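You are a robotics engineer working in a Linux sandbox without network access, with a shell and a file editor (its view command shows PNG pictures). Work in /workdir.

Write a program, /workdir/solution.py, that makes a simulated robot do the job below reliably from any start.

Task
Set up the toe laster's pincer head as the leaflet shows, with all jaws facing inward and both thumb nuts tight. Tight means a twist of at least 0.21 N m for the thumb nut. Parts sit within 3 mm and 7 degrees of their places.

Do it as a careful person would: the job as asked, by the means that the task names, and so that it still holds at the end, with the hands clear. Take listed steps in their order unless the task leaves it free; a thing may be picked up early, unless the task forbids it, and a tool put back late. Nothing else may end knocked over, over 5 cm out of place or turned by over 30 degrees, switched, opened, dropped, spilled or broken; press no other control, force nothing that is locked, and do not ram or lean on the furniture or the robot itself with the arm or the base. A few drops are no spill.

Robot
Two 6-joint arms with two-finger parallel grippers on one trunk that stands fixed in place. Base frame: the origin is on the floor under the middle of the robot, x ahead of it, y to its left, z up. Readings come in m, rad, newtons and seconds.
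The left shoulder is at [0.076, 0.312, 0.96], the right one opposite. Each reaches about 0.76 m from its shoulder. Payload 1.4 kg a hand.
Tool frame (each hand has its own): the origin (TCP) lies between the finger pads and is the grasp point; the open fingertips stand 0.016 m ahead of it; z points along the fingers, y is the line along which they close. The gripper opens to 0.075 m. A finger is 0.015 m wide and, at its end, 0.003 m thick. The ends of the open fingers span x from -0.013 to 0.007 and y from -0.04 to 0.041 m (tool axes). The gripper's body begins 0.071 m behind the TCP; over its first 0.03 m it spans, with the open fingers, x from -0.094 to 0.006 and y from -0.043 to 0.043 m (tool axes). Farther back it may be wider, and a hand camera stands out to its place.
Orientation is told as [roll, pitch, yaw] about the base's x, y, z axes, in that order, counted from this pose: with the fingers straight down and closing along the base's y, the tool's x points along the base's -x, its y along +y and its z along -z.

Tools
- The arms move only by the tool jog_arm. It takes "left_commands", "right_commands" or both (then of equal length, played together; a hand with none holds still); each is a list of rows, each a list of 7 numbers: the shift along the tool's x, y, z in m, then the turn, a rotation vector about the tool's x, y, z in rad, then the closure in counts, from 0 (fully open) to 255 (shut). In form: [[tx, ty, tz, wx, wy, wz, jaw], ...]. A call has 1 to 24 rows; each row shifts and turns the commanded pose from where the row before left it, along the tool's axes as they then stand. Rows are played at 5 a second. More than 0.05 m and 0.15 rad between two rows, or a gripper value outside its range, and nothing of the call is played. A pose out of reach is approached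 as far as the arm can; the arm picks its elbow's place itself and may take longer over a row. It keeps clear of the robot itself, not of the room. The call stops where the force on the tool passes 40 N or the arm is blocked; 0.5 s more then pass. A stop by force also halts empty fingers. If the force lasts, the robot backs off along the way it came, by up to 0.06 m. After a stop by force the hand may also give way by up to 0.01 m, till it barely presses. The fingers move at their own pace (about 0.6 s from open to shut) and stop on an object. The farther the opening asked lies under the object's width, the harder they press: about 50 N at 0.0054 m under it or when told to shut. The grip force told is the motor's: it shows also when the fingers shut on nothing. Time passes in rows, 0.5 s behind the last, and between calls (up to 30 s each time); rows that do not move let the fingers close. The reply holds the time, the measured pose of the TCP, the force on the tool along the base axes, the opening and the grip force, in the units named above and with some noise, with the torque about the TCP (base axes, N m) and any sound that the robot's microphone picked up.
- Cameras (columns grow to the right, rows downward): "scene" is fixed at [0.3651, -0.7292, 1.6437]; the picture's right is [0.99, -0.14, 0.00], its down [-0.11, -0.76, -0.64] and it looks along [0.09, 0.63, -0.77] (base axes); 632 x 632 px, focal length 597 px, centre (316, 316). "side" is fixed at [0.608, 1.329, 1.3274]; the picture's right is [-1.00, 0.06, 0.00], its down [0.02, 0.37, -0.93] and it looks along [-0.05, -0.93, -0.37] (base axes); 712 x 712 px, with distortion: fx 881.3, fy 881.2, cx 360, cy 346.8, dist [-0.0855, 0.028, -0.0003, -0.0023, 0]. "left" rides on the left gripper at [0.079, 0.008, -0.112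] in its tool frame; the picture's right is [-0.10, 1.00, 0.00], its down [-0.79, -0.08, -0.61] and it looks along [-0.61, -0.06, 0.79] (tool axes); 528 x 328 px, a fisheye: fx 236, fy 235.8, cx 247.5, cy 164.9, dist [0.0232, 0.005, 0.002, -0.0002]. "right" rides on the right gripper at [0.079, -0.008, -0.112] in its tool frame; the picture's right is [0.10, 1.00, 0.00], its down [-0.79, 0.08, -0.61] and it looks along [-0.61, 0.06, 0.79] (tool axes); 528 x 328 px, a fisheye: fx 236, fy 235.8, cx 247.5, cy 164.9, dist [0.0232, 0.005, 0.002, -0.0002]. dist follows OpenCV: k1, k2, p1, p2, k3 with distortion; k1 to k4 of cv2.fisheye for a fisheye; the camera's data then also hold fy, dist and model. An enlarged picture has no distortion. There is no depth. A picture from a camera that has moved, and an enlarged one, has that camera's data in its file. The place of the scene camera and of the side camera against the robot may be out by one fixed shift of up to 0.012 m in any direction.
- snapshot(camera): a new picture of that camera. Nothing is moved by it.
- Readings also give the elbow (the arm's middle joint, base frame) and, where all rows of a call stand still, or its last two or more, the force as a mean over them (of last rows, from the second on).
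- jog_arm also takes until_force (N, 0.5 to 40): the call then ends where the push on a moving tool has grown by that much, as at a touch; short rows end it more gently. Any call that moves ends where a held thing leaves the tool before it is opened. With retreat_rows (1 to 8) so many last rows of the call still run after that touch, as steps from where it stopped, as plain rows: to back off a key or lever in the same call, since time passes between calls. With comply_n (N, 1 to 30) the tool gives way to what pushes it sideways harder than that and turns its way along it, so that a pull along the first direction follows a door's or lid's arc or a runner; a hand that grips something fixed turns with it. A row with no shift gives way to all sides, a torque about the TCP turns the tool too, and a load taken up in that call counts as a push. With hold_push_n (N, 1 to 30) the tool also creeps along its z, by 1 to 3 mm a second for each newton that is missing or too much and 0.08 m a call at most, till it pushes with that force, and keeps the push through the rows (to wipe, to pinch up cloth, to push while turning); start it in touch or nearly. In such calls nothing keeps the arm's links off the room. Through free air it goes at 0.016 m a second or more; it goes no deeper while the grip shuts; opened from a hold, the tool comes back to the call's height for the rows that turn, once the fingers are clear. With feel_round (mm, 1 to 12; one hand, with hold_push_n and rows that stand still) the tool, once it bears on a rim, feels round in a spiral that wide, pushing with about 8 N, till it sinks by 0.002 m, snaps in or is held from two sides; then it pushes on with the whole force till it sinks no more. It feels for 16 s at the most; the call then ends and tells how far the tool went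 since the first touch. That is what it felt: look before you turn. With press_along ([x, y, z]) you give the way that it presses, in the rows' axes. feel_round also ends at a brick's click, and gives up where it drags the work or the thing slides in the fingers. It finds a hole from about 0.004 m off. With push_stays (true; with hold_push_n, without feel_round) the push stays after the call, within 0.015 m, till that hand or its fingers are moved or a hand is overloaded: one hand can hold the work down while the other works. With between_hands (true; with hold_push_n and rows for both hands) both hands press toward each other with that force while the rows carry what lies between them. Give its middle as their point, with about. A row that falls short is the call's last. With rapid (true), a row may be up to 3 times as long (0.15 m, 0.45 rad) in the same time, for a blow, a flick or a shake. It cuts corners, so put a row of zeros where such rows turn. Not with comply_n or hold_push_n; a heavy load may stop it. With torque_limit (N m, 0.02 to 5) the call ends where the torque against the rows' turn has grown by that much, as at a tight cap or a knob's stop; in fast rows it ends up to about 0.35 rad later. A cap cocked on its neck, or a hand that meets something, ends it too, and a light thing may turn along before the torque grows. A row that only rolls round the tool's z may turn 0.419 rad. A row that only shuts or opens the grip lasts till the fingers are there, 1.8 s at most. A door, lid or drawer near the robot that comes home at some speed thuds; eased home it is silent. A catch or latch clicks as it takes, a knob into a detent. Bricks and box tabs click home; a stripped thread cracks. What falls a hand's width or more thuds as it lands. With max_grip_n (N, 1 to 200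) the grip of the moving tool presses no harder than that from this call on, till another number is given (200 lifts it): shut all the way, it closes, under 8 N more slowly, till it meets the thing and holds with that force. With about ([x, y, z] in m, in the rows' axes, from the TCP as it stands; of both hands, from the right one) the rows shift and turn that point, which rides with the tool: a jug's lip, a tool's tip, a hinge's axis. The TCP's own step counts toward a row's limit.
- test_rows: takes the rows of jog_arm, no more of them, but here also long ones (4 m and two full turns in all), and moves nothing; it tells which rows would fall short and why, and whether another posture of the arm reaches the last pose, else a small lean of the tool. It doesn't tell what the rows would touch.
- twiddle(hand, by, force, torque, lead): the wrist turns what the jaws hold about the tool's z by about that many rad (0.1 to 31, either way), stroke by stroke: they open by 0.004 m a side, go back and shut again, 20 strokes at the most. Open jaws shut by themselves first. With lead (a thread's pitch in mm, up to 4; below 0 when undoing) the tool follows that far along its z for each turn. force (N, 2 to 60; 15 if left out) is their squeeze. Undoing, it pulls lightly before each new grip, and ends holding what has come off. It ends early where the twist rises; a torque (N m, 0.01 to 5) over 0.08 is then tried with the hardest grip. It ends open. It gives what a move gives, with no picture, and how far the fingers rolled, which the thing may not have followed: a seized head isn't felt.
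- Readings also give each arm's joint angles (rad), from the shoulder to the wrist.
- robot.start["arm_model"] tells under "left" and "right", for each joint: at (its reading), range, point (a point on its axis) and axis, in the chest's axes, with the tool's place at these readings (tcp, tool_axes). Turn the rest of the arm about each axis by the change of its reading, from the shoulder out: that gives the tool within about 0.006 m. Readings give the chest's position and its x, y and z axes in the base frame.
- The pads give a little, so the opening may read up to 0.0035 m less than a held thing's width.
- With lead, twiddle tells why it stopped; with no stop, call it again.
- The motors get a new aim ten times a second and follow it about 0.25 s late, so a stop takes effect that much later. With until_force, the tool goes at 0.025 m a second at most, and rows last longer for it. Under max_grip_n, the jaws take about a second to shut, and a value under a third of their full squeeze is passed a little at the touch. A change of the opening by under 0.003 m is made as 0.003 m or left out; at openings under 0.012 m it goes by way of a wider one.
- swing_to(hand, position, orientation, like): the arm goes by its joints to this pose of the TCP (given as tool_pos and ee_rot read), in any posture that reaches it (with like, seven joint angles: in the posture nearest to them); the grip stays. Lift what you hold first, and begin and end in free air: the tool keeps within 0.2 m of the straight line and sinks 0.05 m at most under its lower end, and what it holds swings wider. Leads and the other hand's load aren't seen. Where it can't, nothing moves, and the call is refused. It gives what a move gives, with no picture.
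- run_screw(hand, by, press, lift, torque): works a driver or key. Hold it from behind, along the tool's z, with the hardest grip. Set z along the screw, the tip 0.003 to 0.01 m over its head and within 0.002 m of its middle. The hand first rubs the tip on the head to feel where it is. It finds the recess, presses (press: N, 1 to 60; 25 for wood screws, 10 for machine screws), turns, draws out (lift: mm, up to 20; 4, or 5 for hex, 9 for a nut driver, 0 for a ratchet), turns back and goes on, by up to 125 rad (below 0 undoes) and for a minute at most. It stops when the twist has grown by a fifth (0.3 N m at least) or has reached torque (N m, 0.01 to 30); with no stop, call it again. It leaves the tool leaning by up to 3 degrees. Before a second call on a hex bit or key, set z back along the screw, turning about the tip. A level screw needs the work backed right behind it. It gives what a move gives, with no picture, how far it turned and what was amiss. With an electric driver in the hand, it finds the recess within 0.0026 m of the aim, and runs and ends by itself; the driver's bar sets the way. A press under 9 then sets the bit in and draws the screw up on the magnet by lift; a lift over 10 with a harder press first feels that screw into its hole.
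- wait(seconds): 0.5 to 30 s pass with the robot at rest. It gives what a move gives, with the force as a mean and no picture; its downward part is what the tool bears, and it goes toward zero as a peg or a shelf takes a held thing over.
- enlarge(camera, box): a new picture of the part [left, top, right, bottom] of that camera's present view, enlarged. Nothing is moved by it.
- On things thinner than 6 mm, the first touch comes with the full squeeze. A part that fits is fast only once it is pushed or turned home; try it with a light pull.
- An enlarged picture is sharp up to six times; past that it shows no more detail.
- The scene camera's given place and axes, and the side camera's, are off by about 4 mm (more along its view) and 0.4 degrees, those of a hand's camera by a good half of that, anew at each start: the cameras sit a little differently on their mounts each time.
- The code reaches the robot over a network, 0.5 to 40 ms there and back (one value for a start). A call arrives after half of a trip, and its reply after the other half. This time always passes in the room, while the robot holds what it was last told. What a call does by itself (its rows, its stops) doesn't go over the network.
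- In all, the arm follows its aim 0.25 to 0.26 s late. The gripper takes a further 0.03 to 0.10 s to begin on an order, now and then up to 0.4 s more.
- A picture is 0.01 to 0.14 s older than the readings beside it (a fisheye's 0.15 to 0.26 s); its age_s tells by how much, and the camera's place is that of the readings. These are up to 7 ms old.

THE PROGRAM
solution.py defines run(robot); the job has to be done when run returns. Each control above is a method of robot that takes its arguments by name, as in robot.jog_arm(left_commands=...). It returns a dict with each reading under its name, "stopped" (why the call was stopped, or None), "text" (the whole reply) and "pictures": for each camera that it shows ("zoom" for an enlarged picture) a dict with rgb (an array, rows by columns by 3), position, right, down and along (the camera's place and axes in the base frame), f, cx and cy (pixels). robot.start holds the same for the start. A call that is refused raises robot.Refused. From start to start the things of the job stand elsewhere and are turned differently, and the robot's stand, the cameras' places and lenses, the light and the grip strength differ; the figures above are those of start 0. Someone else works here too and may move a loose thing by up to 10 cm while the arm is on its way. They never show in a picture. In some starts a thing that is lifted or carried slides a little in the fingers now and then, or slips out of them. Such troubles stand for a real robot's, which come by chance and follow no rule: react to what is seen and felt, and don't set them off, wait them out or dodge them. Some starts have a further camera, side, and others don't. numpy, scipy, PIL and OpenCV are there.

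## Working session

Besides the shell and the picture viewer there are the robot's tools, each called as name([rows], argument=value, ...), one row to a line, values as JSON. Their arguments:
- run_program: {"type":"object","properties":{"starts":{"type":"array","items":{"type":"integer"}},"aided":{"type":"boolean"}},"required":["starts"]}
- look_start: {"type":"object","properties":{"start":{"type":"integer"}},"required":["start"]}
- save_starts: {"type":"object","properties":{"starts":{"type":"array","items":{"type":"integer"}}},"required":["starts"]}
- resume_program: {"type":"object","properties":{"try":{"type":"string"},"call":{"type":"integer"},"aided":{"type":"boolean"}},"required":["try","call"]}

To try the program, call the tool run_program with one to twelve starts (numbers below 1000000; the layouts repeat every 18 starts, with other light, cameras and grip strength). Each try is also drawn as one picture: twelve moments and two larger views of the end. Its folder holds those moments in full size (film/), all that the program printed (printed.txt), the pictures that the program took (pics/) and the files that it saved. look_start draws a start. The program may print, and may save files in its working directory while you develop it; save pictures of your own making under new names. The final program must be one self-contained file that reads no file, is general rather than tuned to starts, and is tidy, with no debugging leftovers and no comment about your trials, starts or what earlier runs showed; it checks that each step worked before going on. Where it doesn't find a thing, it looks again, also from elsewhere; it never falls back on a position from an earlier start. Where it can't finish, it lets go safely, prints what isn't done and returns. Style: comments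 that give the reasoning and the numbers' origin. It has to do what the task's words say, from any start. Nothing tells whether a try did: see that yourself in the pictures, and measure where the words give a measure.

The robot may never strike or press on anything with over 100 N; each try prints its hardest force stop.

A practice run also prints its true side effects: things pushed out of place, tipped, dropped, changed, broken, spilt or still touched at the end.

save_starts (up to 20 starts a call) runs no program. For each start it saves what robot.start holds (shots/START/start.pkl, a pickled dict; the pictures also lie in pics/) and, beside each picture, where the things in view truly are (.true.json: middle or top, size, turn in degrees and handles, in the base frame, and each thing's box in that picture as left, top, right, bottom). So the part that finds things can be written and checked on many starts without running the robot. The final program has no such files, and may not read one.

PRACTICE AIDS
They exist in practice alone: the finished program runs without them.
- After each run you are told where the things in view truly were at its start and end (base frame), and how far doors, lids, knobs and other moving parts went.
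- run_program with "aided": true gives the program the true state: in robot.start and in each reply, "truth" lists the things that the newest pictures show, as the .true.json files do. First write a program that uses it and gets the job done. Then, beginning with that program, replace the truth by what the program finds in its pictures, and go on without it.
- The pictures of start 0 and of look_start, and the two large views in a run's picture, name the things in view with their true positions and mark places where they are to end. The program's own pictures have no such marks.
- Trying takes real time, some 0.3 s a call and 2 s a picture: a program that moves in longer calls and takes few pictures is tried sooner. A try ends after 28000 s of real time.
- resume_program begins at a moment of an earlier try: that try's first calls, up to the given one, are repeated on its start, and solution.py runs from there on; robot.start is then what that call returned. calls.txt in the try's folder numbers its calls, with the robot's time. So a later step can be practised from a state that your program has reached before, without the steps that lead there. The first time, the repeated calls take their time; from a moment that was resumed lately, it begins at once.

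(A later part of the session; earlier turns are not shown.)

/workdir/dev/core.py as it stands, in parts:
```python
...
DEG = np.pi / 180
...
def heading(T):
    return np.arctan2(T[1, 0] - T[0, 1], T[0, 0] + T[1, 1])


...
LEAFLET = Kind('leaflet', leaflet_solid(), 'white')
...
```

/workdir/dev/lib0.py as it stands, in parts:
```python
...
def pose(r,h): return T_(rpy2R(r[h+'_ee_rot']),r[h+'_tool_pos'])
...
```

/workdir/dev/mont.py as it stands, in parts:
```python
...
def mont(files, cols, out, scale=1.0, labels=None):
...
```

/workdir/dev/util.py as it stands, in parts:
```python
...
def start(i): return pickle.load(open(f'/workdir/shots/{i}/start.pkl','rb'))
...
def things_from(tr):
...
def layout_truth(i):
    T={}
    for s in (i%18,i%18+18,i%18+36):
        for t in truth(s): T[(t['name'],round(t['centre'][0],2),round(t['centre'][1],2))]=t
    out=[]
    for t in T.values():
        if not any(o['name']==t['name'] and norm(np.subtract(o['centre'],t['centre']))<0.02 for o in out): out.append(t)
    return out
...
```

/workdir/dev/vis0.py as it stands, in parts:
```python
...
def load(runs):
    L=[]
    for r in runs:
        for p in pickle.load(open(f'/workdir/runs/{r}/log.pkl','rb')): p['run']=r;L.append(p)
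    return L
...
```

```bash
cd /workdir; cat src/g_world.py src/h_job.py
```

```text
# ================================================================ seeing the bench

class FixedCamera:
    def __init__(self, robot, name):
        self.robot, self.name, self.lens = robot, name, robot.start['pictures'][name]
        self.pose = told_pose(self.lens)
        self.bench_colour, self.bench_samples = None, []

    def whole(self):
        h, w = self.lens['rgb'].shape[:2]
        return self.enlarged([0, 0, w, h])

    def look(self, point, radius):
        c, lens = apply(inv(self.pose), point), self.lens
        xy = c[:2] / max(c[2], 0.01)
        u, v = [lens['cx'], lens['cy']] + lens['f'] * xy * (1 + lens.get('dist', [0])[0] * xy @ xy)
        box = box_around(u, v, lens['f'] * radius / norm(c), lens)
        return box and self.enlarged(box)

    def enlarged(self, box):
        view = View(self.robot.enlarge(camera=self.name, box=box)['pictures']['zoom'], self.pose)
        view.camera = self
        return view


ON_BENCH = leeway([20, 20, 0.7], [0.3, 0.3, 20])    # a thing that rests on the bench can only slide and turn


class World:
    """What is known of the things on the bench, and the ways to find out more."""

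    def __init__(self, robot):
        self.arms = [Arm(robot, side) for side in MIRROR]
        self.cameras = [FixedCamera(robot, name) for name in ('scene', 'side') if name in robot.start['pictures']]
        self.things, self.head = [], None

    def solids(self, but=None):
        held = [arm.load for arm in self.arms]
        return [(t.kind.solid, t.pose) for t in self.things if t is not but and t not in held]

    def screens(self, view, but=None):
        """All known solids that show in the picture."""
        solids = self.solids(but) + [(TRUNK, np.eye(4))]
        for arm in self.arms:
            solids += arm.hand() if view.camera is arm else arm.body()
            if arm.load not in (None, but):
                solids.append((arm.load.kind.solid, arm.tool @ arm.grip))
        eye, axis = view.pose[:3, 3], view.rays(view.size / 2)
        field = np.arccos((view.rays(view.size * [[0, 0], [0, 1], [1, 0], [1, 1]]) @ axis).min())

        def shows(solid, T):
            to = apply(T, solid.middle) - eye
            return norm(to) < solid.radius or np.arccos(unit(to) @ axis) < field + np.arcsin(solid.radius / norm(to))
        return [pair for pair in solids if shows(*pair)]

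    def learn_bench_colour(self, view):
        """From the bare bench round the head."""
        P = apply(self.head.pose, np.mgrid[-0.2:0.15:0.015, -0.45:0.45:0.015, 0:1].reshape(3, -1).T)
        P = P[view.within(view.project(P))]
        for solid, T in self.screens(view):
            P = P[~solid.blocks(apply(inv(T), P + MM * EZ), apply(inv(T), view.pose[:3, 3]))]
        u, v = view.project(P).astype(int).T
        view.camera.bench_samples += list(np.log(view.soft[v, u] + 8))
        if view.camera.bench_samples:
            view.camera.bench_colour = np.median(view.camera.bench_samples, 0)

    @staticmethod
    def paint(view, colour):
        r, g, b = np.moveaxis(np.log(view.soft + 8) - view.camera.bench_colour, -1, 0)
        return COLOURS[colour](r - g, g - b, g).astype(np.float32)

    def judge(self, view, kind, fit, paint, screens):
        """Scores a fit from 0 to 1 by its edges, by the colour within it, and by the lack of it round it."""
        shape = view.silhouette(kind.solid, fit.pose, painted_only=True)
        width = max(3, int(4 * MM * view.scale(apply(fit.pose, kind.solid.middle))))
        rim = cv2.dilate(shape.astype(np.uint8), np.ones((2 * width + 1,) * 2, np.uint8)) > view.silhouette(kind.solid, fit.pose)
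        shares = []
        for mask in (shape, rim):
            v, u = np.nonzero(mask)
            v, u = v[::len(v) // 300 + 1], u[::len(u) // 300 + 1]
            eye = view.pose[:3, 3]
            P = eye + view.rays(np.c_[u, v]) * norm(apply(fit.pose, kind.solid.middle) - eye)
            seen = np.ones(len(P), bool)
            for solid, T in screens:
                seen &= ~solid.blocks(apply(inv(T), P), apply(inv(T), eye))
            shares.append(paint[v, u][seen].sum() / (seen.sum() + 10))
        fit.fill = shares[0] - shares[1]
        fit.score = fit.match * fit.points / (fit.points + 15) * (0.35 + 0.65 * ramp(fit.fill, 0, 0.6))
        return fit

    def spot(self, view, kind, poses, reach, but=None, prior=ON_BENCH, keep=4):
        """The best fit of the kind in the picture, within `reach` mm of any of these poses."""
        screens, paint = self.screens(view, but), self.paint(view, kind.colour)
        fits = [Fit(poses[0])]
        for T in search(view, kind.solid, poses, reach, paint, screens, keep):
            fit = refine([view], kind.solid, T, prior, screens, reach=4)
            fits.append(self.judge(view, kind, fit, paint, screens))
        return max(fits, key=lambda fit: fit.score)

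    # ---- the head

    def find_head(self, camera):
        """Its blue paint gives it away: no other patch of that size on the bench has it."""
        view = camera.whole()
        r, g, b = np.moveaxis(np.log(view.soft + 4), -1, 0)
        blue = (ramp(b - r, 0.3, 0.6) * ramp(b - g, 0.1, 0.25)).astype(np.float32)
        grid = np.moveaxis(np.mgrid[0.15:0.9:0.005, -0.6:0.6:0.005, 0:1][..., 0], 0, -1) + (BENCH + 0.012) * EZ
        uv = view.project(grid).astype(np.float32)
        share = cv2.blur(cv2.remap(blue, uv[..., 0], uv[..., 1], cv2.INTER_LINEAR), (52, 52))
        at = grid[np.unravel_index(share.argmax(), share.shape)] * [1, 1, 0] + BENCH * EZ
        screens = self.screens(view)
        poses = search(view, HEAD.solid, [frame(rot_z(a * DEG), at) for a in range(-30, 31, 5)], 60, blue, screens, 2)
        return max([refine([view], HEAD.solid, T, leeway([20, 20, 5], [0.5, 0.5, 5]), screens, 10) for T in poses]
                   + [Fit(frame(None, at))], key=lambda fit: fit.match)

    def sight_head(self, view, shift, turn, pose=None):
        """The head as this picture has it, taken to be within so many mm and degrees of where it is known."""
        screens, T = self.screens(view, self.head), self.head.pose if pose is None else pose
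        poses = [T]
        if shift > 5:
            eye, axis = view.pose[:3, 3], view.pose[:3, 2]
            rolls = np.arange(-(turn // 2), turn // 2 + 1) * 2 * DEG
            poses = search(view, HEAD.solid, [nudged(T, np.r_[0, 0, 0, axis * a], eye) for a in rolls], shift,
                           None, screens, 2, on_level=False) or poses
            poses = [refine([view], HEAD.solid, P, leeway(shift, turn), screens, 14).pose for P in poses]
        return max((refine([view], HEAD.solid, P, leeway(shift, turn), screens, 3) for P in poses), key=lambda fit: fit.match)


# ================================================================ the job

class Setback(Exception):
    """A step did not work out; the job looks at how things stand and plans anew."""


class Job:
    def __init__(self, robot):
        self.robot, self.world = robot, World(robot)
        self.arms = self.world.arms
        self.rng = np.random.default_rng(0)
        self.gauge = None

    # ---- getting about

    def relief(self, but=None, floor=BENCH):
        return Relief(self.world.solids(but), floor)

    def travel(self, arm, joints, relief):
        arm.take_bearings()
        path = None if joints is None else route(arm, joints, relief)
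        if path is None:
            raise Setback(f'no way for the {arm.side} arm')
        if not arm.follow(path, 0.04):
            raise Setback(f'{arm.side} arm stopped: {arm.reply["stopped"]}')

    def park(self, arm, relief=None):
        if abs(arm.joints - TUCKED).max() > 0.15:
            self.travel(arm, TUCKED, relief or self.relief())

    def viewpoints(self, arm, target, near, far, relief):
        """Postures, clear of everything, in which the hand camera has the target in its middle."""
        n = 800
        R = (Rotation.from_rotvec(self.rng.normal(0, 0.45, (n, 3)) * [1, 1, 0])
             * Rotation.from_rotvec(np.outer(self.rng.uniform(-np.pi, np.pi, n), EZ))).as_matrix() @ DOWN
        T = np.tile(np.eye(4), (n, 1, 1))
        T[:, :3, :3] = R
        # Aimed a little above the picture's middle, where the fingers are not in the way.
        ahead = apply(arm.mount, np.outer(self.rng.uniform(near, far, n), unit(np.array([0, -0.25, 1]))))
        T[:, :3, 3] = target - (R @ ahead[..., None])[..., 0]
        joints = arm.joints_for(T)
        joints = joints[(arm.slack(joints) > 0.15) & (R[:, 2, 2] < -0.4)]
        return joints[relief.clear(arm_points(arm, joints, arm.width), (30, 30))]

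    # ---- gauging the arms

    def gauge_arm(self, arm):
        """Looks at the head from postures as unlike each other as can be."""
        world, relief = self.world, self.relief(floor=BENCH + 0.085)    # no loose part is taller
        choice = self.viewpoints(arm, world.head.middle, 0.22, 0.4, relief)
        tour = [choice[norm(choice - choice.mean(0)).argmin()]]
        for _ in range(8):
            tour.append(choice[norm(choice[:, None] - np.array(tour)).min(1).argmax()])
        seen = 0
        while tour:
            joints = tour.pop(norm(np.array(tour) - arm.joints).argmin() if seen else 0)
            try:
                self.travel(arm, joints, relief)
            except Setback:
                continue
            view = arm.look(world.head.middle, 0.19)
            # The readings may be 6 degrees out: some 50 mm at this distance.
            fit = world.sight_head(view, *((60, 8) if seen == 0 else (30, 4) if seen < 3 else (12, 1.5)))
            if fit.match > 0.4:
                seen += 1
                self.gauge.add(arm, view, fit)
                world.head.pose = self.gauge.head
                view.pose = arm.tool @ arm.camera_on_tool()
                world.learn_bench_colour(view)
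        self.park(arm, relief)
        return seen

    # ---- picking

    def sight(self, arm, thing):
        """The thing as the hand camera has it, if it is about where it was known to be."""
        kind, world = thing.kind, self.world
        view = arm.look(thing.middle, kind.solid.radius + 0.02)
        if view is None:
            return Fit(thing.pose)
        turns = (0,) if len(kind.alike) > 2 else (0, -7, 7)
        poses = [nudged(thing.pose, np.r_[0, 0, 0, 0, 0, a * DEG], thing.middle) for a in turns]
        fit = world.spot(view, kind, poses, 14, thing, leeway([20, 20, 2.5], [1, 1, 20]))
        return fit

    def pick(self, move):
        arm, thing = move.arm, move.thing
        thing.pose = move.start
        arm.open_to(move.width + TO_PICK)
        self.travel(arm, arm.solve(backed(thing.pose @ move.grip, APPROACH), 0), self.relief())
        fit = self.sight(arm, thing)
        if fit.score < SURE:
            raise Setback(f'the {thing.kind.name} is not where it was')
        if len(thing.kind.alike) > 2:
            fit.pose = fit.pose @ level(0, 0, 0, heading(inv(fit.pose) @ thing.pose) / DEG)
        moved, thing.pose = gap(fit.pose, thing.pose, thing.kind.solid.middle), fit.pose
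        tool = thing.pose @ move.grip
        if norm(moved[:3]) > 2 * MM or norm(moved[3:]) > 2 * DEG:
            arm.line(backed(tool, APPROACH - 0.008), rest=0)
        if not arm.line(shifted(tool, 2 * MM * EZ)):
            raise Setback(f'the fingers did not get to the {thing.kind.name}')
        arm.settle(tool, (0, 0, 0.01), within=1.2, care=(1, 1, 1), tries=4)
        arm.open_to(0, max_grip_n=GRIP_FORCE)
        if abs(arm.width + 1.5 * MM - move.width) > 5 * MM:
            arm.open_to(move.width + TO_PICK)
            arm.line(backed(tool, APPROACH))
            raise Setback(f'the fingers missed the {thing.kind.name}')
        # Shutting squares the part up between the pads.
        grip, planned = inv(arm.tool) @ thing.pose, inv(move.grip)
        pinch = apply(move.grip, (0, 0, 0.008))
        square = swing_onto(grip[:3, :3] @ move.grip[:3, 1], EY)
        grip = nudged(grip, np.r_[0, -apply(grip, pinch)[1], 0, Rotation.from_matrix(square).as_rotvec()], apply(grip, pinch))
        arm.load, arm.grip, arm.held_width = thing, grip, move.width
        if not arm.line(shifted(arm.tool, LIFT * EZ)):
            raise Setback(f'the {thing.kind.name} did not come up')
        self.sight_load(arm)

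    def sight_load(self, arm):
        """How the load sits in the fingers. Between the pads it can only slide and swing."""
        thing, tool = arm.load, arm.tool
        solid, T = thing.kind.solid, tool @ arm.grip
        view = arm.look(apply(T, solid.middle), solid.radius + 0.012)
        prior = leeway([2.5, 0.7, 2.5], [1, 4, 1], tool[:3, :3], tool[:3, 3] - apply(T, solid.middle))
        screens = self.world.screens(view, thing)
        fit = self.world.judge(view, thing.kind, refine([view], solid, T, prior, screens, 3), self.world.paint(view, thing.kind.colour), screens)
        arm.grip = inv(tool) @ fit.pose
        return fit

    # ---- placing

    def let_go(self, arm, pose):
        thing, tool = arm.load, arm.tool
        arm.open_to(arm.held_width + TO_LET_GO)
        thing.pose, arm.load = pose, None
        if not arm.line(backed(tool, APPROACH)):
            arm.line(shifted(tool, LIFT * EZ))

    def put_down(self, move):
        arm = move.arm
        self.travel(arm, arm.solve(shifted(move.end, LIFT * EZ) @ inv(arm.grip), 0), self.relief())
        self.sight_load(arm)
        tool = move.end @ inv(arm.grip)
        arm.line(shifted(tool, 4 * MM * EZ))
        arm.settle(shifted(tool, 3 * MM * EZ), arm.grip[:3, 3], within=1.5, tries=3)
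        arm.line(shifted(arm.tool, (tool[2, 3] - arm.tool[2, 3] - 1 * MM) * EZ))
        pose = arm.tool @ arm.grip
        self.let_go(arm, shifted(move.end, (pose - move.end)[:3, 3] * [1, 1, 0]))

    def insert(self, move, seat):
        arm, world = move.arm, self.world
        place = inv(world.head.pose) @ move.end

        def over(head, height):
            return shifted(head @ place, (seat.depth + height) * EZ) @ inv(arm.grip)

        head = world.head.pose
        self.travel(arm, arm.solve(over(head, 12 * MM), 0), self.relief())
        for height in (4 * MM, 2 * MM):
            self.sight_load(arm)
            view = arm.look(apply(arm.tool, (0.01, 0, 0.05)), 0.13)
            fit = world.sight_head(view, 1.5, 0.3)
            head = fit.pose
            if height > 3 * MM:
                arm.line(over(head, height))
                arm.settle(over(head, height), arm.grip[:3, 3], within=1.2)
        arm.settle(over(head, 2 * MM), arm.grip[:3, 3])
        arm.sink(over(head, -5 * MM), arm.grip[:3, 3])
        arm.line(over(head, -seat.depth + 1 * MM), pace=0.008)
        self.let_go(arm, move.end)


SURE = 0.22
GRIP_FORCE = 40
```

```bash
cd /workdir/dev; cat harness.py util.py build.py plan_test.py; cat ../solution.py; ls
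```

```text
from util import *
import traceback
LOG=None
def P(*a): print(*a,file=LOG,flush=True)
def f(v,n=1): return '['+' '.join(('%.'+str(n)+'f')%x for x in v)+']'
def g6(x): return f(np.r_[x[:3]/MM,x[3:]/DEG])
def begin(robot):
    global LOG
    LOG=open('o.txt','w')
    return int(os.getcwd().split('start')[-1].split('_')[0])
class Tracer:
    """dev-only wrappers: log and draw what the job does"""
    def __init__(s,job):
        s.job=job;s.n=0;s.t0=time.time();w=job.world;s.quiet=False
        oj=w.judge
        def judge(view,kind,fit,paint,screens):
            fit=oj(view,kind,fit,paint,screens);fit.view,fit.screens,fit.kind=view,screens,kind;return fit
        w.judge=judge
        osh=w.sight_head
        def sh(view,shift,turn,pose=None):
            fit=osh(view,shift,turn,pose)
            if shift<5:
                a=view.camera;img=draw(view,HEAD.solid,fit.pose,screens=w.screens(view,w.head))
                if getattr(a,'load',None): draw(view,a.load.kind.solid,a.tool@a.grip,img,(0,0,255),screens=w.screens(view,a.load))
                P('   head',s.save(img),'m%.2f'%fit.match,fit.points,g6(gap(fit.pose,w.head.pose,HEAD.solid.middle)))
            return fit
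        w.sight_head=sh
        os_=job.sight
        def sight(arm,thing,*a,**k):
            before=thing.pose;fit=os_(arm,thing,*a,**k);P('   sight',s.show(fit),g6(gap(fit.pose,before,thing.kind.solid.middle)));return fit
        job.sight=sight
        ol=job.sight_load
        def sl(arm,*a,**k):
            g=arm.grip;fit=ol(arm,*a,**k);P('   load',s.show(fit),g6(gap(arm.grip,g)),'w%.1f'%(arm.width/MM));return fit
        job.sight_load=sl
    def save(s,img):
        s.n+=1;cv2.imwrite('v%03d.jpg'%s.n,img);return 'v%03d'%s.n
    def show(s,fit):
        if not hasattr(fit,'view'): return 'nofit'
        return s.save(draw(fit.view,fit.kind.solid,fit.pose,screens=fit.screens))+' s%.2f m%.2f f%.2f n%d'%(fit.score,fit.match,fit.fill,fit.points)
def trace_arm(arm):
    for name in ('line','settle','sink'):
        def wrap(name=name,o=getattr(arm,name)):
            def fn(goal,*a,**k):
                r=o(goal,*a,**k);pt=arm.grip[:3,3] if arm.load else (0,0,0)
                P('     ',name,'%.1f'%(r*1000) if name=='sink' else int(bool(r)),g6(gap(goal,arm.tool,pt)),'F',f(arm.reply[arm.side+'_force'],0),arm.reply['stopped'] or '');return r
            return fn
        setattr(arm,name,wrap())
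def calibrated(robot,S):
    """calibration is cached per start, as it is deterministic enough for probing"""
    job=Job(robot);w=job.world;fn=f'/workdir/dev/cal/{S}.pkl'
    tr=things_from(layout_truth(S))
    if os.path.exists(fn):
        head,guess,errs,rows,cols,lags=pickle.load(open(fn,'rb'))
        w.head=Thing(HEAD,head);w.things=[w.head];job.gauge=Gauge(job.arms,head,HEAD.solid.middle);job.gauge.guess=guess
        job.gauge.sightings=[(job.arms[r[0]],)+r[1:] for r in rows]
        for a,e,c,l in zip(job.arms,errs,cols,lags): a.errors,a.bench_colour,a.lag=e,c,l
        w.things+=tr
        for a in job.arms: job.park(a)
    else:
        fit=w.find_head(w.cameras[0])
        w.head=Thing(HEAD,frame(rot_z(heading(fit.pose)),(*fit.pose[:2,3],BENCH)));w.things=[w.head]+[t for t in tr if t.kind is LEAFLET]
        job.gauge=Gauge(job.arms,w.head.pose,HEAD.solid.middle)
        for a in job.arms: job.park(a,job.relief(floor=BENCH+.085))
        for a in job.arms: job.gauge_arm(a)
        os.makedirs('/workdir/dev/cal',exist_ok=True);g=job.gauge
        pickle.dump((g.head,g.guess,[a.errors for a in job.arms],[(job.arms.index(r[0]),)+r[1:] for r in g.sightings],[a.bench_colour for a in job.arms],[a.lag for a in job.arms]),open(fn,'wb'))
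        w.things+=[t for t in tr if t.kind is not LEAFLET]
    h=w.head.pose;true=frame(None,(round((h[0,3]-.385)/.05)*.05+.385,round(h[1,3]/.05)*.05,BENCH));job.fix=h@inv(true)
    for t in w.things[1:]: t.pose=job.fix@t.pose
    P('head',h[:2,3],heading(h)/DEG)
    return job
def best_move(job,seat):
    w=job.world;goal=w.head.pose@seat.pose
    Pp=np.vstack([apply(t.pose,t.kind.solid.corners)[:,:2] for t in w.things]);ground=Pp[ConvexHull(Pp).vertices]
    cand=[t for t in w.things if t.kind is seat.kind and not t.seated and (seat.kind is not PLATE or t.pose[2,2]*goal[2,2]>0)]
    rel={t:job.relief(t) for t in cand}
    ms=[m for t in cand if (m:=plan(job.arms,t,goal,rel[t]))]
    if not ms or min(m.cost for m in ms)>4.5: ms+=[m for t in cand if (m:=plan(job.arms,t,goal,rel[t],stops_for(t,rel[t],ground,goal)))]
    return min(ms,key=lambda m:m.cost) if ms else None
def do_seat(job,seat):
    for it in range(4):
        m=best_move(job,seat)
        if m is None: P('NO PLAN',seat.kind.name);return
        tl=lambda T:np.degrees(np.arccos(-(T@m.grip)[2,2]))
        P(seat.kind.name,m.arm.side,'cost %.1f tilt %.0f>%.0f'%(m.cost,tl(m.start),tl(m.end)),'seat' if m.last else 'stop',m.end[:2,3],'t%.0f'%m.arm.reply['time'])
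        for a in job.arms:
            if a is not m.arm: job.park(a)
        job.pick(m)
        if not m.last: job.put_down(m);continue
        job.insert(m,seat);m.thing.seated=True;job.sight(m.arm,m.thing);return

def snap_state(job,fn):
    w=job.world;g=job.gauge
    pickle.dump(dict(things=[(t.kind.name,t.pose,t.seated) for t in w.things],arms=[(a.errors,a.bench_colour,a.lag,a.drift,a.jaw,a.mount,a.lens) for a in job.arms],
       gauge=(g.head,g.guess,[(job.arms.index(r[0]),)+r[1:] for r in g.sightings])),open(fn,'wb'))
def resumed(robot,fn,S):
    d=pickle.load(open(fn,'rb'));pics=start(S)['pictures'];robot.start['pictures']=pics
    job=Job(robot);w=job.world
    w.things=[]
    for name,T,seated in d['things']:
        k=HEAD if name=='head' else list(HOLDER_SOCKETS)[int(T[1,3]>0)] if name=='pincer holder' else KINDS[name]
        w.things.append(Thing(k,T));w.things[-1].seated=seated
    w.head=w.things[0]
    for a,r in zip(job.arms,d['arms']): a.errors,a.bench_colour,a.lag,a.drift,a.jaw,a.mount,a.lens=r
    job.gauge=Gauge(job.arms,d['gauge'][0],HEAD.solid.middle);job.gauge.guess=d['gauge'][1];job.gauge.sightings=[(job.arms[r[0]],)+r[1:] for r in d['gauge'][2]]
    return job
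import sys,pickle,json,glob,time,os
sys.path.insert(0,'/workdir/dev')
import core
from core import *
from mont import mont
np.set_printoptions(precision=3,suppress=True,linewidth=170)
def draw(v,S,T,img=None,col=(0,255,0),z=1,screens=(),gamma=0.75):
    if img is None: img=cv2.resize((255*(v.rgb[...,::-1]/255.)**gamma).astype(np.uint8),None,fx=z,fy=z,interpolation=cv2.INTER_CUBIC)
    P,uv,n,_=v.edge_points(S,T,screens)
    for p in (uv+0.5)*z-0.5: cv2.circle(img,tuple(int(round(x*16)) for x in p),12,col,-1,cv2.LINE_AA,4)
    return img
def loadcam(f):
    c=json.load(open(f+'.json'));c['rgb']=cv2.imread(f+'.png')[...,::-1].copy();return c
def start(i): return pickle.load(open(f'/workdir/shots/{i}/start.pkl','rb'))
from truth import truth
def truth_pose(t):
    c=np.array(t['centre']);c[2]=t['foot_top_z'][0];T=frame(rot_z(t['yaw']*DEG),c);name=t['name']
    if name=='pincer holder': return T@level(0,0,0,-90)
    if 'pincer' in name: return T@level(0,0,0,-90)@level(-4.8,0,0)
    if name=='leaflet': return T@level(0,0,0,90)@level(-96.5,0,0)
    if name=='insole pad': return T@level(0,0,0,90)@level(-4,0,0)
    if name=='wiper plate':
        if t['tilt']: return T@level(0,0,0,-90)@level(-68,-42,0)@frame(np.diag([1.,-1,-1]),(0,0,0.01))
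        return T@level(0,0,0,90)@level(-68,42,0)
    return T@level(0,0,0,90)
KINDS={k.name:k for k in (TOE,CORNER,SIDE,PAD,GUIDE,PLATE,NUT,LEAFLET)}
def things_from(tr):
    out=[]
    for t in tr:
        T=truth_pose(t);name=t['name']
        if name=='pincer holder': k=list(HOLDER_SOCKETS)[int(T[1,3]>0)]
        else: k=KINDS[name]
        if 'pincer' in name and name!='pincer holder' and t['tilt']>20:
            T=level(0,0,0,t['yaw'])@k.rests[3];T=shifted(T,np.r_[t['centre'][:2],BENCH])
        out.append(Thing(k,T))
    return out
def layout_truth(i):
    T={}
    for s in (i%18,i%18+18,i%18+36):
        for t in truth(s): T[(t['name'],round(t['centre'][0],2),round(t['centre'][1],2))]=t
    out=[]
    for t in T.values():
        if not any(o['name']==t['name'] and norm(np.subtract(o['centre'],t['centre']))<0.02 for o in out): out.append(t)
    return out
class FakeRobot:
    def __init__(s,i): s.start=start(i)
import glob,sys
def build(out='/workdir/dev/core.py',extra=''):
    s=''.join(open(f).read() for f in sorted(glob.glob('/workdir/src/[a-z]_*.py')))
    open(out,'w').write(s+extra)
if __name__=='__main__':
    build()
    if len(sys.argv)>1 and sys.argv[1]=='final': build('/workdir/solution.py')
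from util import *
heads=pickle.load(open('heads.pkl','rb'))
for L in map(int,sys.argv[1:]):
    t0=time.time();r=FakeRobot(L);arms=[Arm(r,s) for s in ('left','right')]
    head=frame(None,(*heads[L][:2,3],BENCH));things=things_from(layout_truth(L))+[Thing(HEAD,head)]
    P=np.vstack([apply(t.pose,t.kind.solid.corners)[:,:2] for t in things]);ground=P[ConvexHull(P).vertices]
    line=f'{L} n={len(things)}: '
    for seat in leaflet_steps():
        goal=head@seat.pose;s=''
        for it in range(4):
            cand=[t for t in things if t.kind is seat.kind and not t.seated]
            if seat.kind is PLATE: cand=[t for t in cand if t.pose[2,2]*goal[2,2]>0]
            if not cand: s+='none';break
            rel={t:Relief([(o.kind.solid,o.pose) for o in things if o is not t]) for t in cand}
            ms=[m for t in cand if (m:=plan(arms,t,goal,rel[t]))]
            if not ms or min(m.cost for m in ms)>4.5:
                ms+=[m for t in cand if (m:=plan(arms,t,goal,rel[t],stops_for(t,rel[t],ground,goal)))]
            if not ms: s+='FAIL'+str([[int(np.isfinite(grip_costs(a,seat.kind,p,rel[cand[0]],sp)[0]).sum()) for a in arms] for p,sp in ((cand[0].pose,TO_PICK),(goal,TO_LET_GO))]).replace(' ','');cand[0].pose=goal;cand[0].seated=True;break
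            m=min(ms,key=lambda m:m.cost)
            tl=lambda T:np.degrees(np.arccos(-(T@m.grip)[2,2]))
            s+=f"{m.arm.side[0].upper()}{m.cost:.1f}/{tl(m.end):.0f}{'' if abs(m.grip[1,1])>.9 else 'x'}"
            m.thing.pose=m.end
            if m.last: m.thing.seated=True;break
            s+='>'
        line+=f'{seat.kind.name.split()[0][:3]}:{s} '
    print(line,f'{time.time()-t0:.0f}s',flush=True)
import sys
sys.path.insert(0,'/workdir/dev')
from harness import *
def run(robot):
    S=begin(robot);job=Job(robot);w=job.world
    for a in job.arms: job.park(a,job.relief(floor=BENCH+.11))
    out=dict(start=robot.start,q=[a.q for a in job.arms],cams={})
    for c in w.cameras:
        n=c.lens['rgb'].shape[0];s=n//4;tiles=[]
        for i in range(4):
            for j in range(4):
                p=robot.enlarge(camera=c.name,box=[j*s,i*s,j*s+s,i*s+s])['pictures']['zoom']
                tiles.append((p['f'],p['cx'],p['cy'],cv2.imencode('.jpg',p['rgb'],[1,97])[1]))
        out['cams'][c.name]=tiles
    pickle.dump(out,open(f'/workdir/dev/mos/{S}.pkl','wb'))
__pycache__
build.py
cal
cal1.py
cal2.py
cal3.py
cal_007_start3.pkl
cal_007_start5.pkl
cal_007_start8.pkl
core.py
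fit_head.py
fit_head2.py
fit_parts.py
geom_old.py
gtest.py
gtest2.py
gtest3.py
hard.py
harness.py
head_fit.pkl
head_fit2.pkl
heads.pkl
lib0.py
mont.py
mos
mv.py
plan_test.py
rect.py
refit.py
showlog.py
t.py
topview.py
truth.py
util.py
vis0.py
```

View /workdir/start0/pics/000_scene.png

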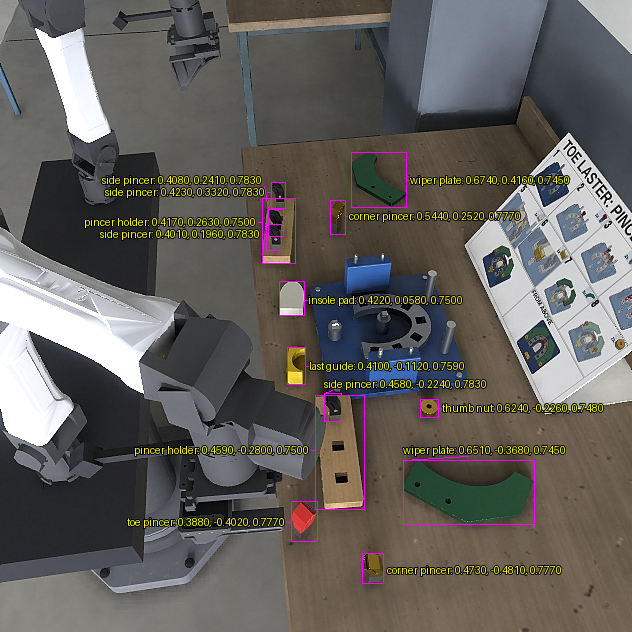

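```bash
cd /workdir/dev; export OMP_NUM_THREADS=1 OPENBLAS_NUM_THREADS=1; cat > t.py <<'E'
from util import *
heads=pickle.load(open('heads.pkl','rb'))
for L in range(18):
    for t in things_from(layout_truth(L)):
        if t.kind is LEAFLET: print(L,(heads[L][:2,3]*1000).round(),((t.pose[:3,3]-heads[L][:3,3])*1000).round(),round(heading(t.pose)/DEG))
d=pickle.load(open('mos/36.pkl','rb'))
for n,ts in d['cams'].items():
    print(n,[(round(t[0]),round(t[1]),round(t[2])) for t in ts[:6]],cv2.imdecode(ts[0][3],1).shape)
print({k:(v if k!='rgb' else v.shape) for k,v in d['start']['pictures']['scene'].items()})
for S in (36,38,39,40,42,43,45,46,47,49,52,53):
    d=pickle.load(open(f'mos/{S}.pkl','rb'));p=d['start']['pictures']
    print(S,S%18,[(n,np.round(p[n]['position'],2).tolist(),round(p[n]['f']),p[n]['rgb'].shape[:2]) for n in p if n in('scene','side')])
E
python3 t.py; cat truth.py mont.py
```

```text
3 [ 385. -100.] [224. -35.   0.] 1
5 [385. -50.] [179.  83.   0.] -3
scene [(3232, 1264, 1264), (3232, 632, 1264), (3232, 0, 1264), (3232, -632, 1264), (3232, 1264, 632), (3232, 632, 632)] (632, 632, 3)
side [(2117, 1390, 1342), (2166, 717, 1353), (2156, 24, 1350), (2084, -642, 1332), (2170, 1403, 667), (2268, 727, 675)] (712, 712, 3)
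{'position': array([0.442, 1.096, 1.794]), 'right': array([-1.   , -0.024,  0.   ]), 'down': array([-0.017,  0.687, -0.727]), 'along': array([ 0.017, -0.727, -0.687]), 'f': 807.9, 'cx': 316.0, 'cy': 316.0, 'age_s': 0.138, 'rgb': (632, 632, 3)}
36 0 [('scene', [0.44, 1.1, 1.79], 808, (632, 632)), ('side', [0.16, -0.94, 1.14], 575, (712, 712))]
38 2 [('scene', [0.67, -0.63, 1.7], 552, (632, 632)), ('side', [-0.14, -0.79, 1.35], 532, (712, 712))]
39 3 [('scene', [0.03, -1.14, 1.76], 868, (632, 632)), ('side', [0.1, 0.9, 1.09], 698, (712, 712))]
40 4 [('scene', [0.17, 0.49, 1.75], 649, (632, 632)), ('side', [0.01, -0.98, 1.28], 623, (712, 712))]
42 6 [('scene', [-0.02, -1.23, 1.62], 868, (632, 632)), ('side', [0.05, -1.83, 1.26], 881, (712, 712))]
43 7 [('scene', [0.85, -0.51, 1.71], 586, (632, 632)), ('side', [-0.02, 0.91, 1.09], 843, (712, 712))]
45 9 [('scene', [0.77, -1.55, 1.79], 868, (632, 632)), ('side', [-0.06, -0.98, 1.1], 567, (712, 712))]
46 10 [('scene', [0.27, 0.46, 1.71], 640, (632, 632)), ('side', [0.09, -1.3, 1.17], 877, (712, 712))]
47 11 [('scene', [0.67, -0.56, 1.65], 590, (632, 632)), ('side', [0.21, -0.96, 1.15], 642, (712, 712))]
49 13 [('scene', [0.38, 1.14, 1.6], 868, (632, 632)), ('side', [-0.0, -0.97, 1.2], 607, (712, 712))]
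52 16 [('scene', [0.07, 0.74, 1.57], 702, (632, 632)), ('side', [-0.06, 1.61, 1.57], 881, (712, 712))]
53 17 [('scene', [-0.02, 0.29, 1.74], 641, (632, 632)), ('side', [0.0, 0.76, 1.11], 881, (712, 712))]
import json,glob,sys
def truth(i):
    T={}
    out=[]
    for f in sorted(glob.glob(f'/workdir/shots/{i}/pics/*.true.json')):
        for t in json.load(open(f))['things']:
            k=(t['name'],tuple(t['centre']))
            if k not in T: T[k]=t
    return sorted(T.values(),key=lambda t:(t['name'],t['centre'][1]))
if __name__=='__main__':
    for i in map(int,sys.argv[1:]):
        print(i, ' | '.join(f"{t['name'][:4]} {t['centre'][0]*1000:.0f},{t['centre'][1]*1000:.0f},{t['centre'][2]*1000:.0f} y{t['yaw']:.0f}"+(f" T{t['tilt']}" if t['tilt'] else '') for t in truth(i)))
import sys, cv2, numpy as np
def mont(files, cols, out, scale=1.0, labels=None):
    ims=[cv2.imread(f) if isinstance(f,str) else f for f in files]
    ims=[cv2.resize(i,None,fx=scale,fy=scale,interpolation=cv2.INTER_AREA if scale<1 else cv2.INTER_CUBIC) for i in ims]
    h=max(i.shape[0] for i in ims); w=max(i.shape[1] for i in ims)
    rows=(len(ims)+cols-1)//cols
    M=np.zeros((rows*h,cols*w,3),np.uint8)
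    for k,i in enumerate(ims):
        r,c=divmod(k,cols); M[r*h:r*h+i.shape[0],c*w:c*w+i.shape[1]]=i
        if labels: cv2.putText(M,str(labels[k]),(c*w+3,r*h+14),cv2.FONT_HERSHEY_SIMPLEX,0.5,(0,255,255),1)
    cv2.imwrite(out,M)
if __name__=='__main__':
    out=sys.argv[1]; cols=int(sys.argv[2]); sc=float(sys.argv[3])
    mont(sys.argv[4:],cols,out,sc,[f.split('/')[-1] for f in sys.argv[4:]])
```

```bash
cd /workdir/dev; export OMP_NUM_THREADS=1 OPENBLAS_NUM_THREADS=1; cat > t.py <<'E'
from util import *
ims=[];lab=[]
for L in range(18):
    ims.append(start(L)['pictures']['scene']['rgb'][...,::-1].copy());lab.append(L)
mont(ims,6,'/tmp/m.jpg',0.5,lab)
E
python3 t.py
```

```text
(no output)
```

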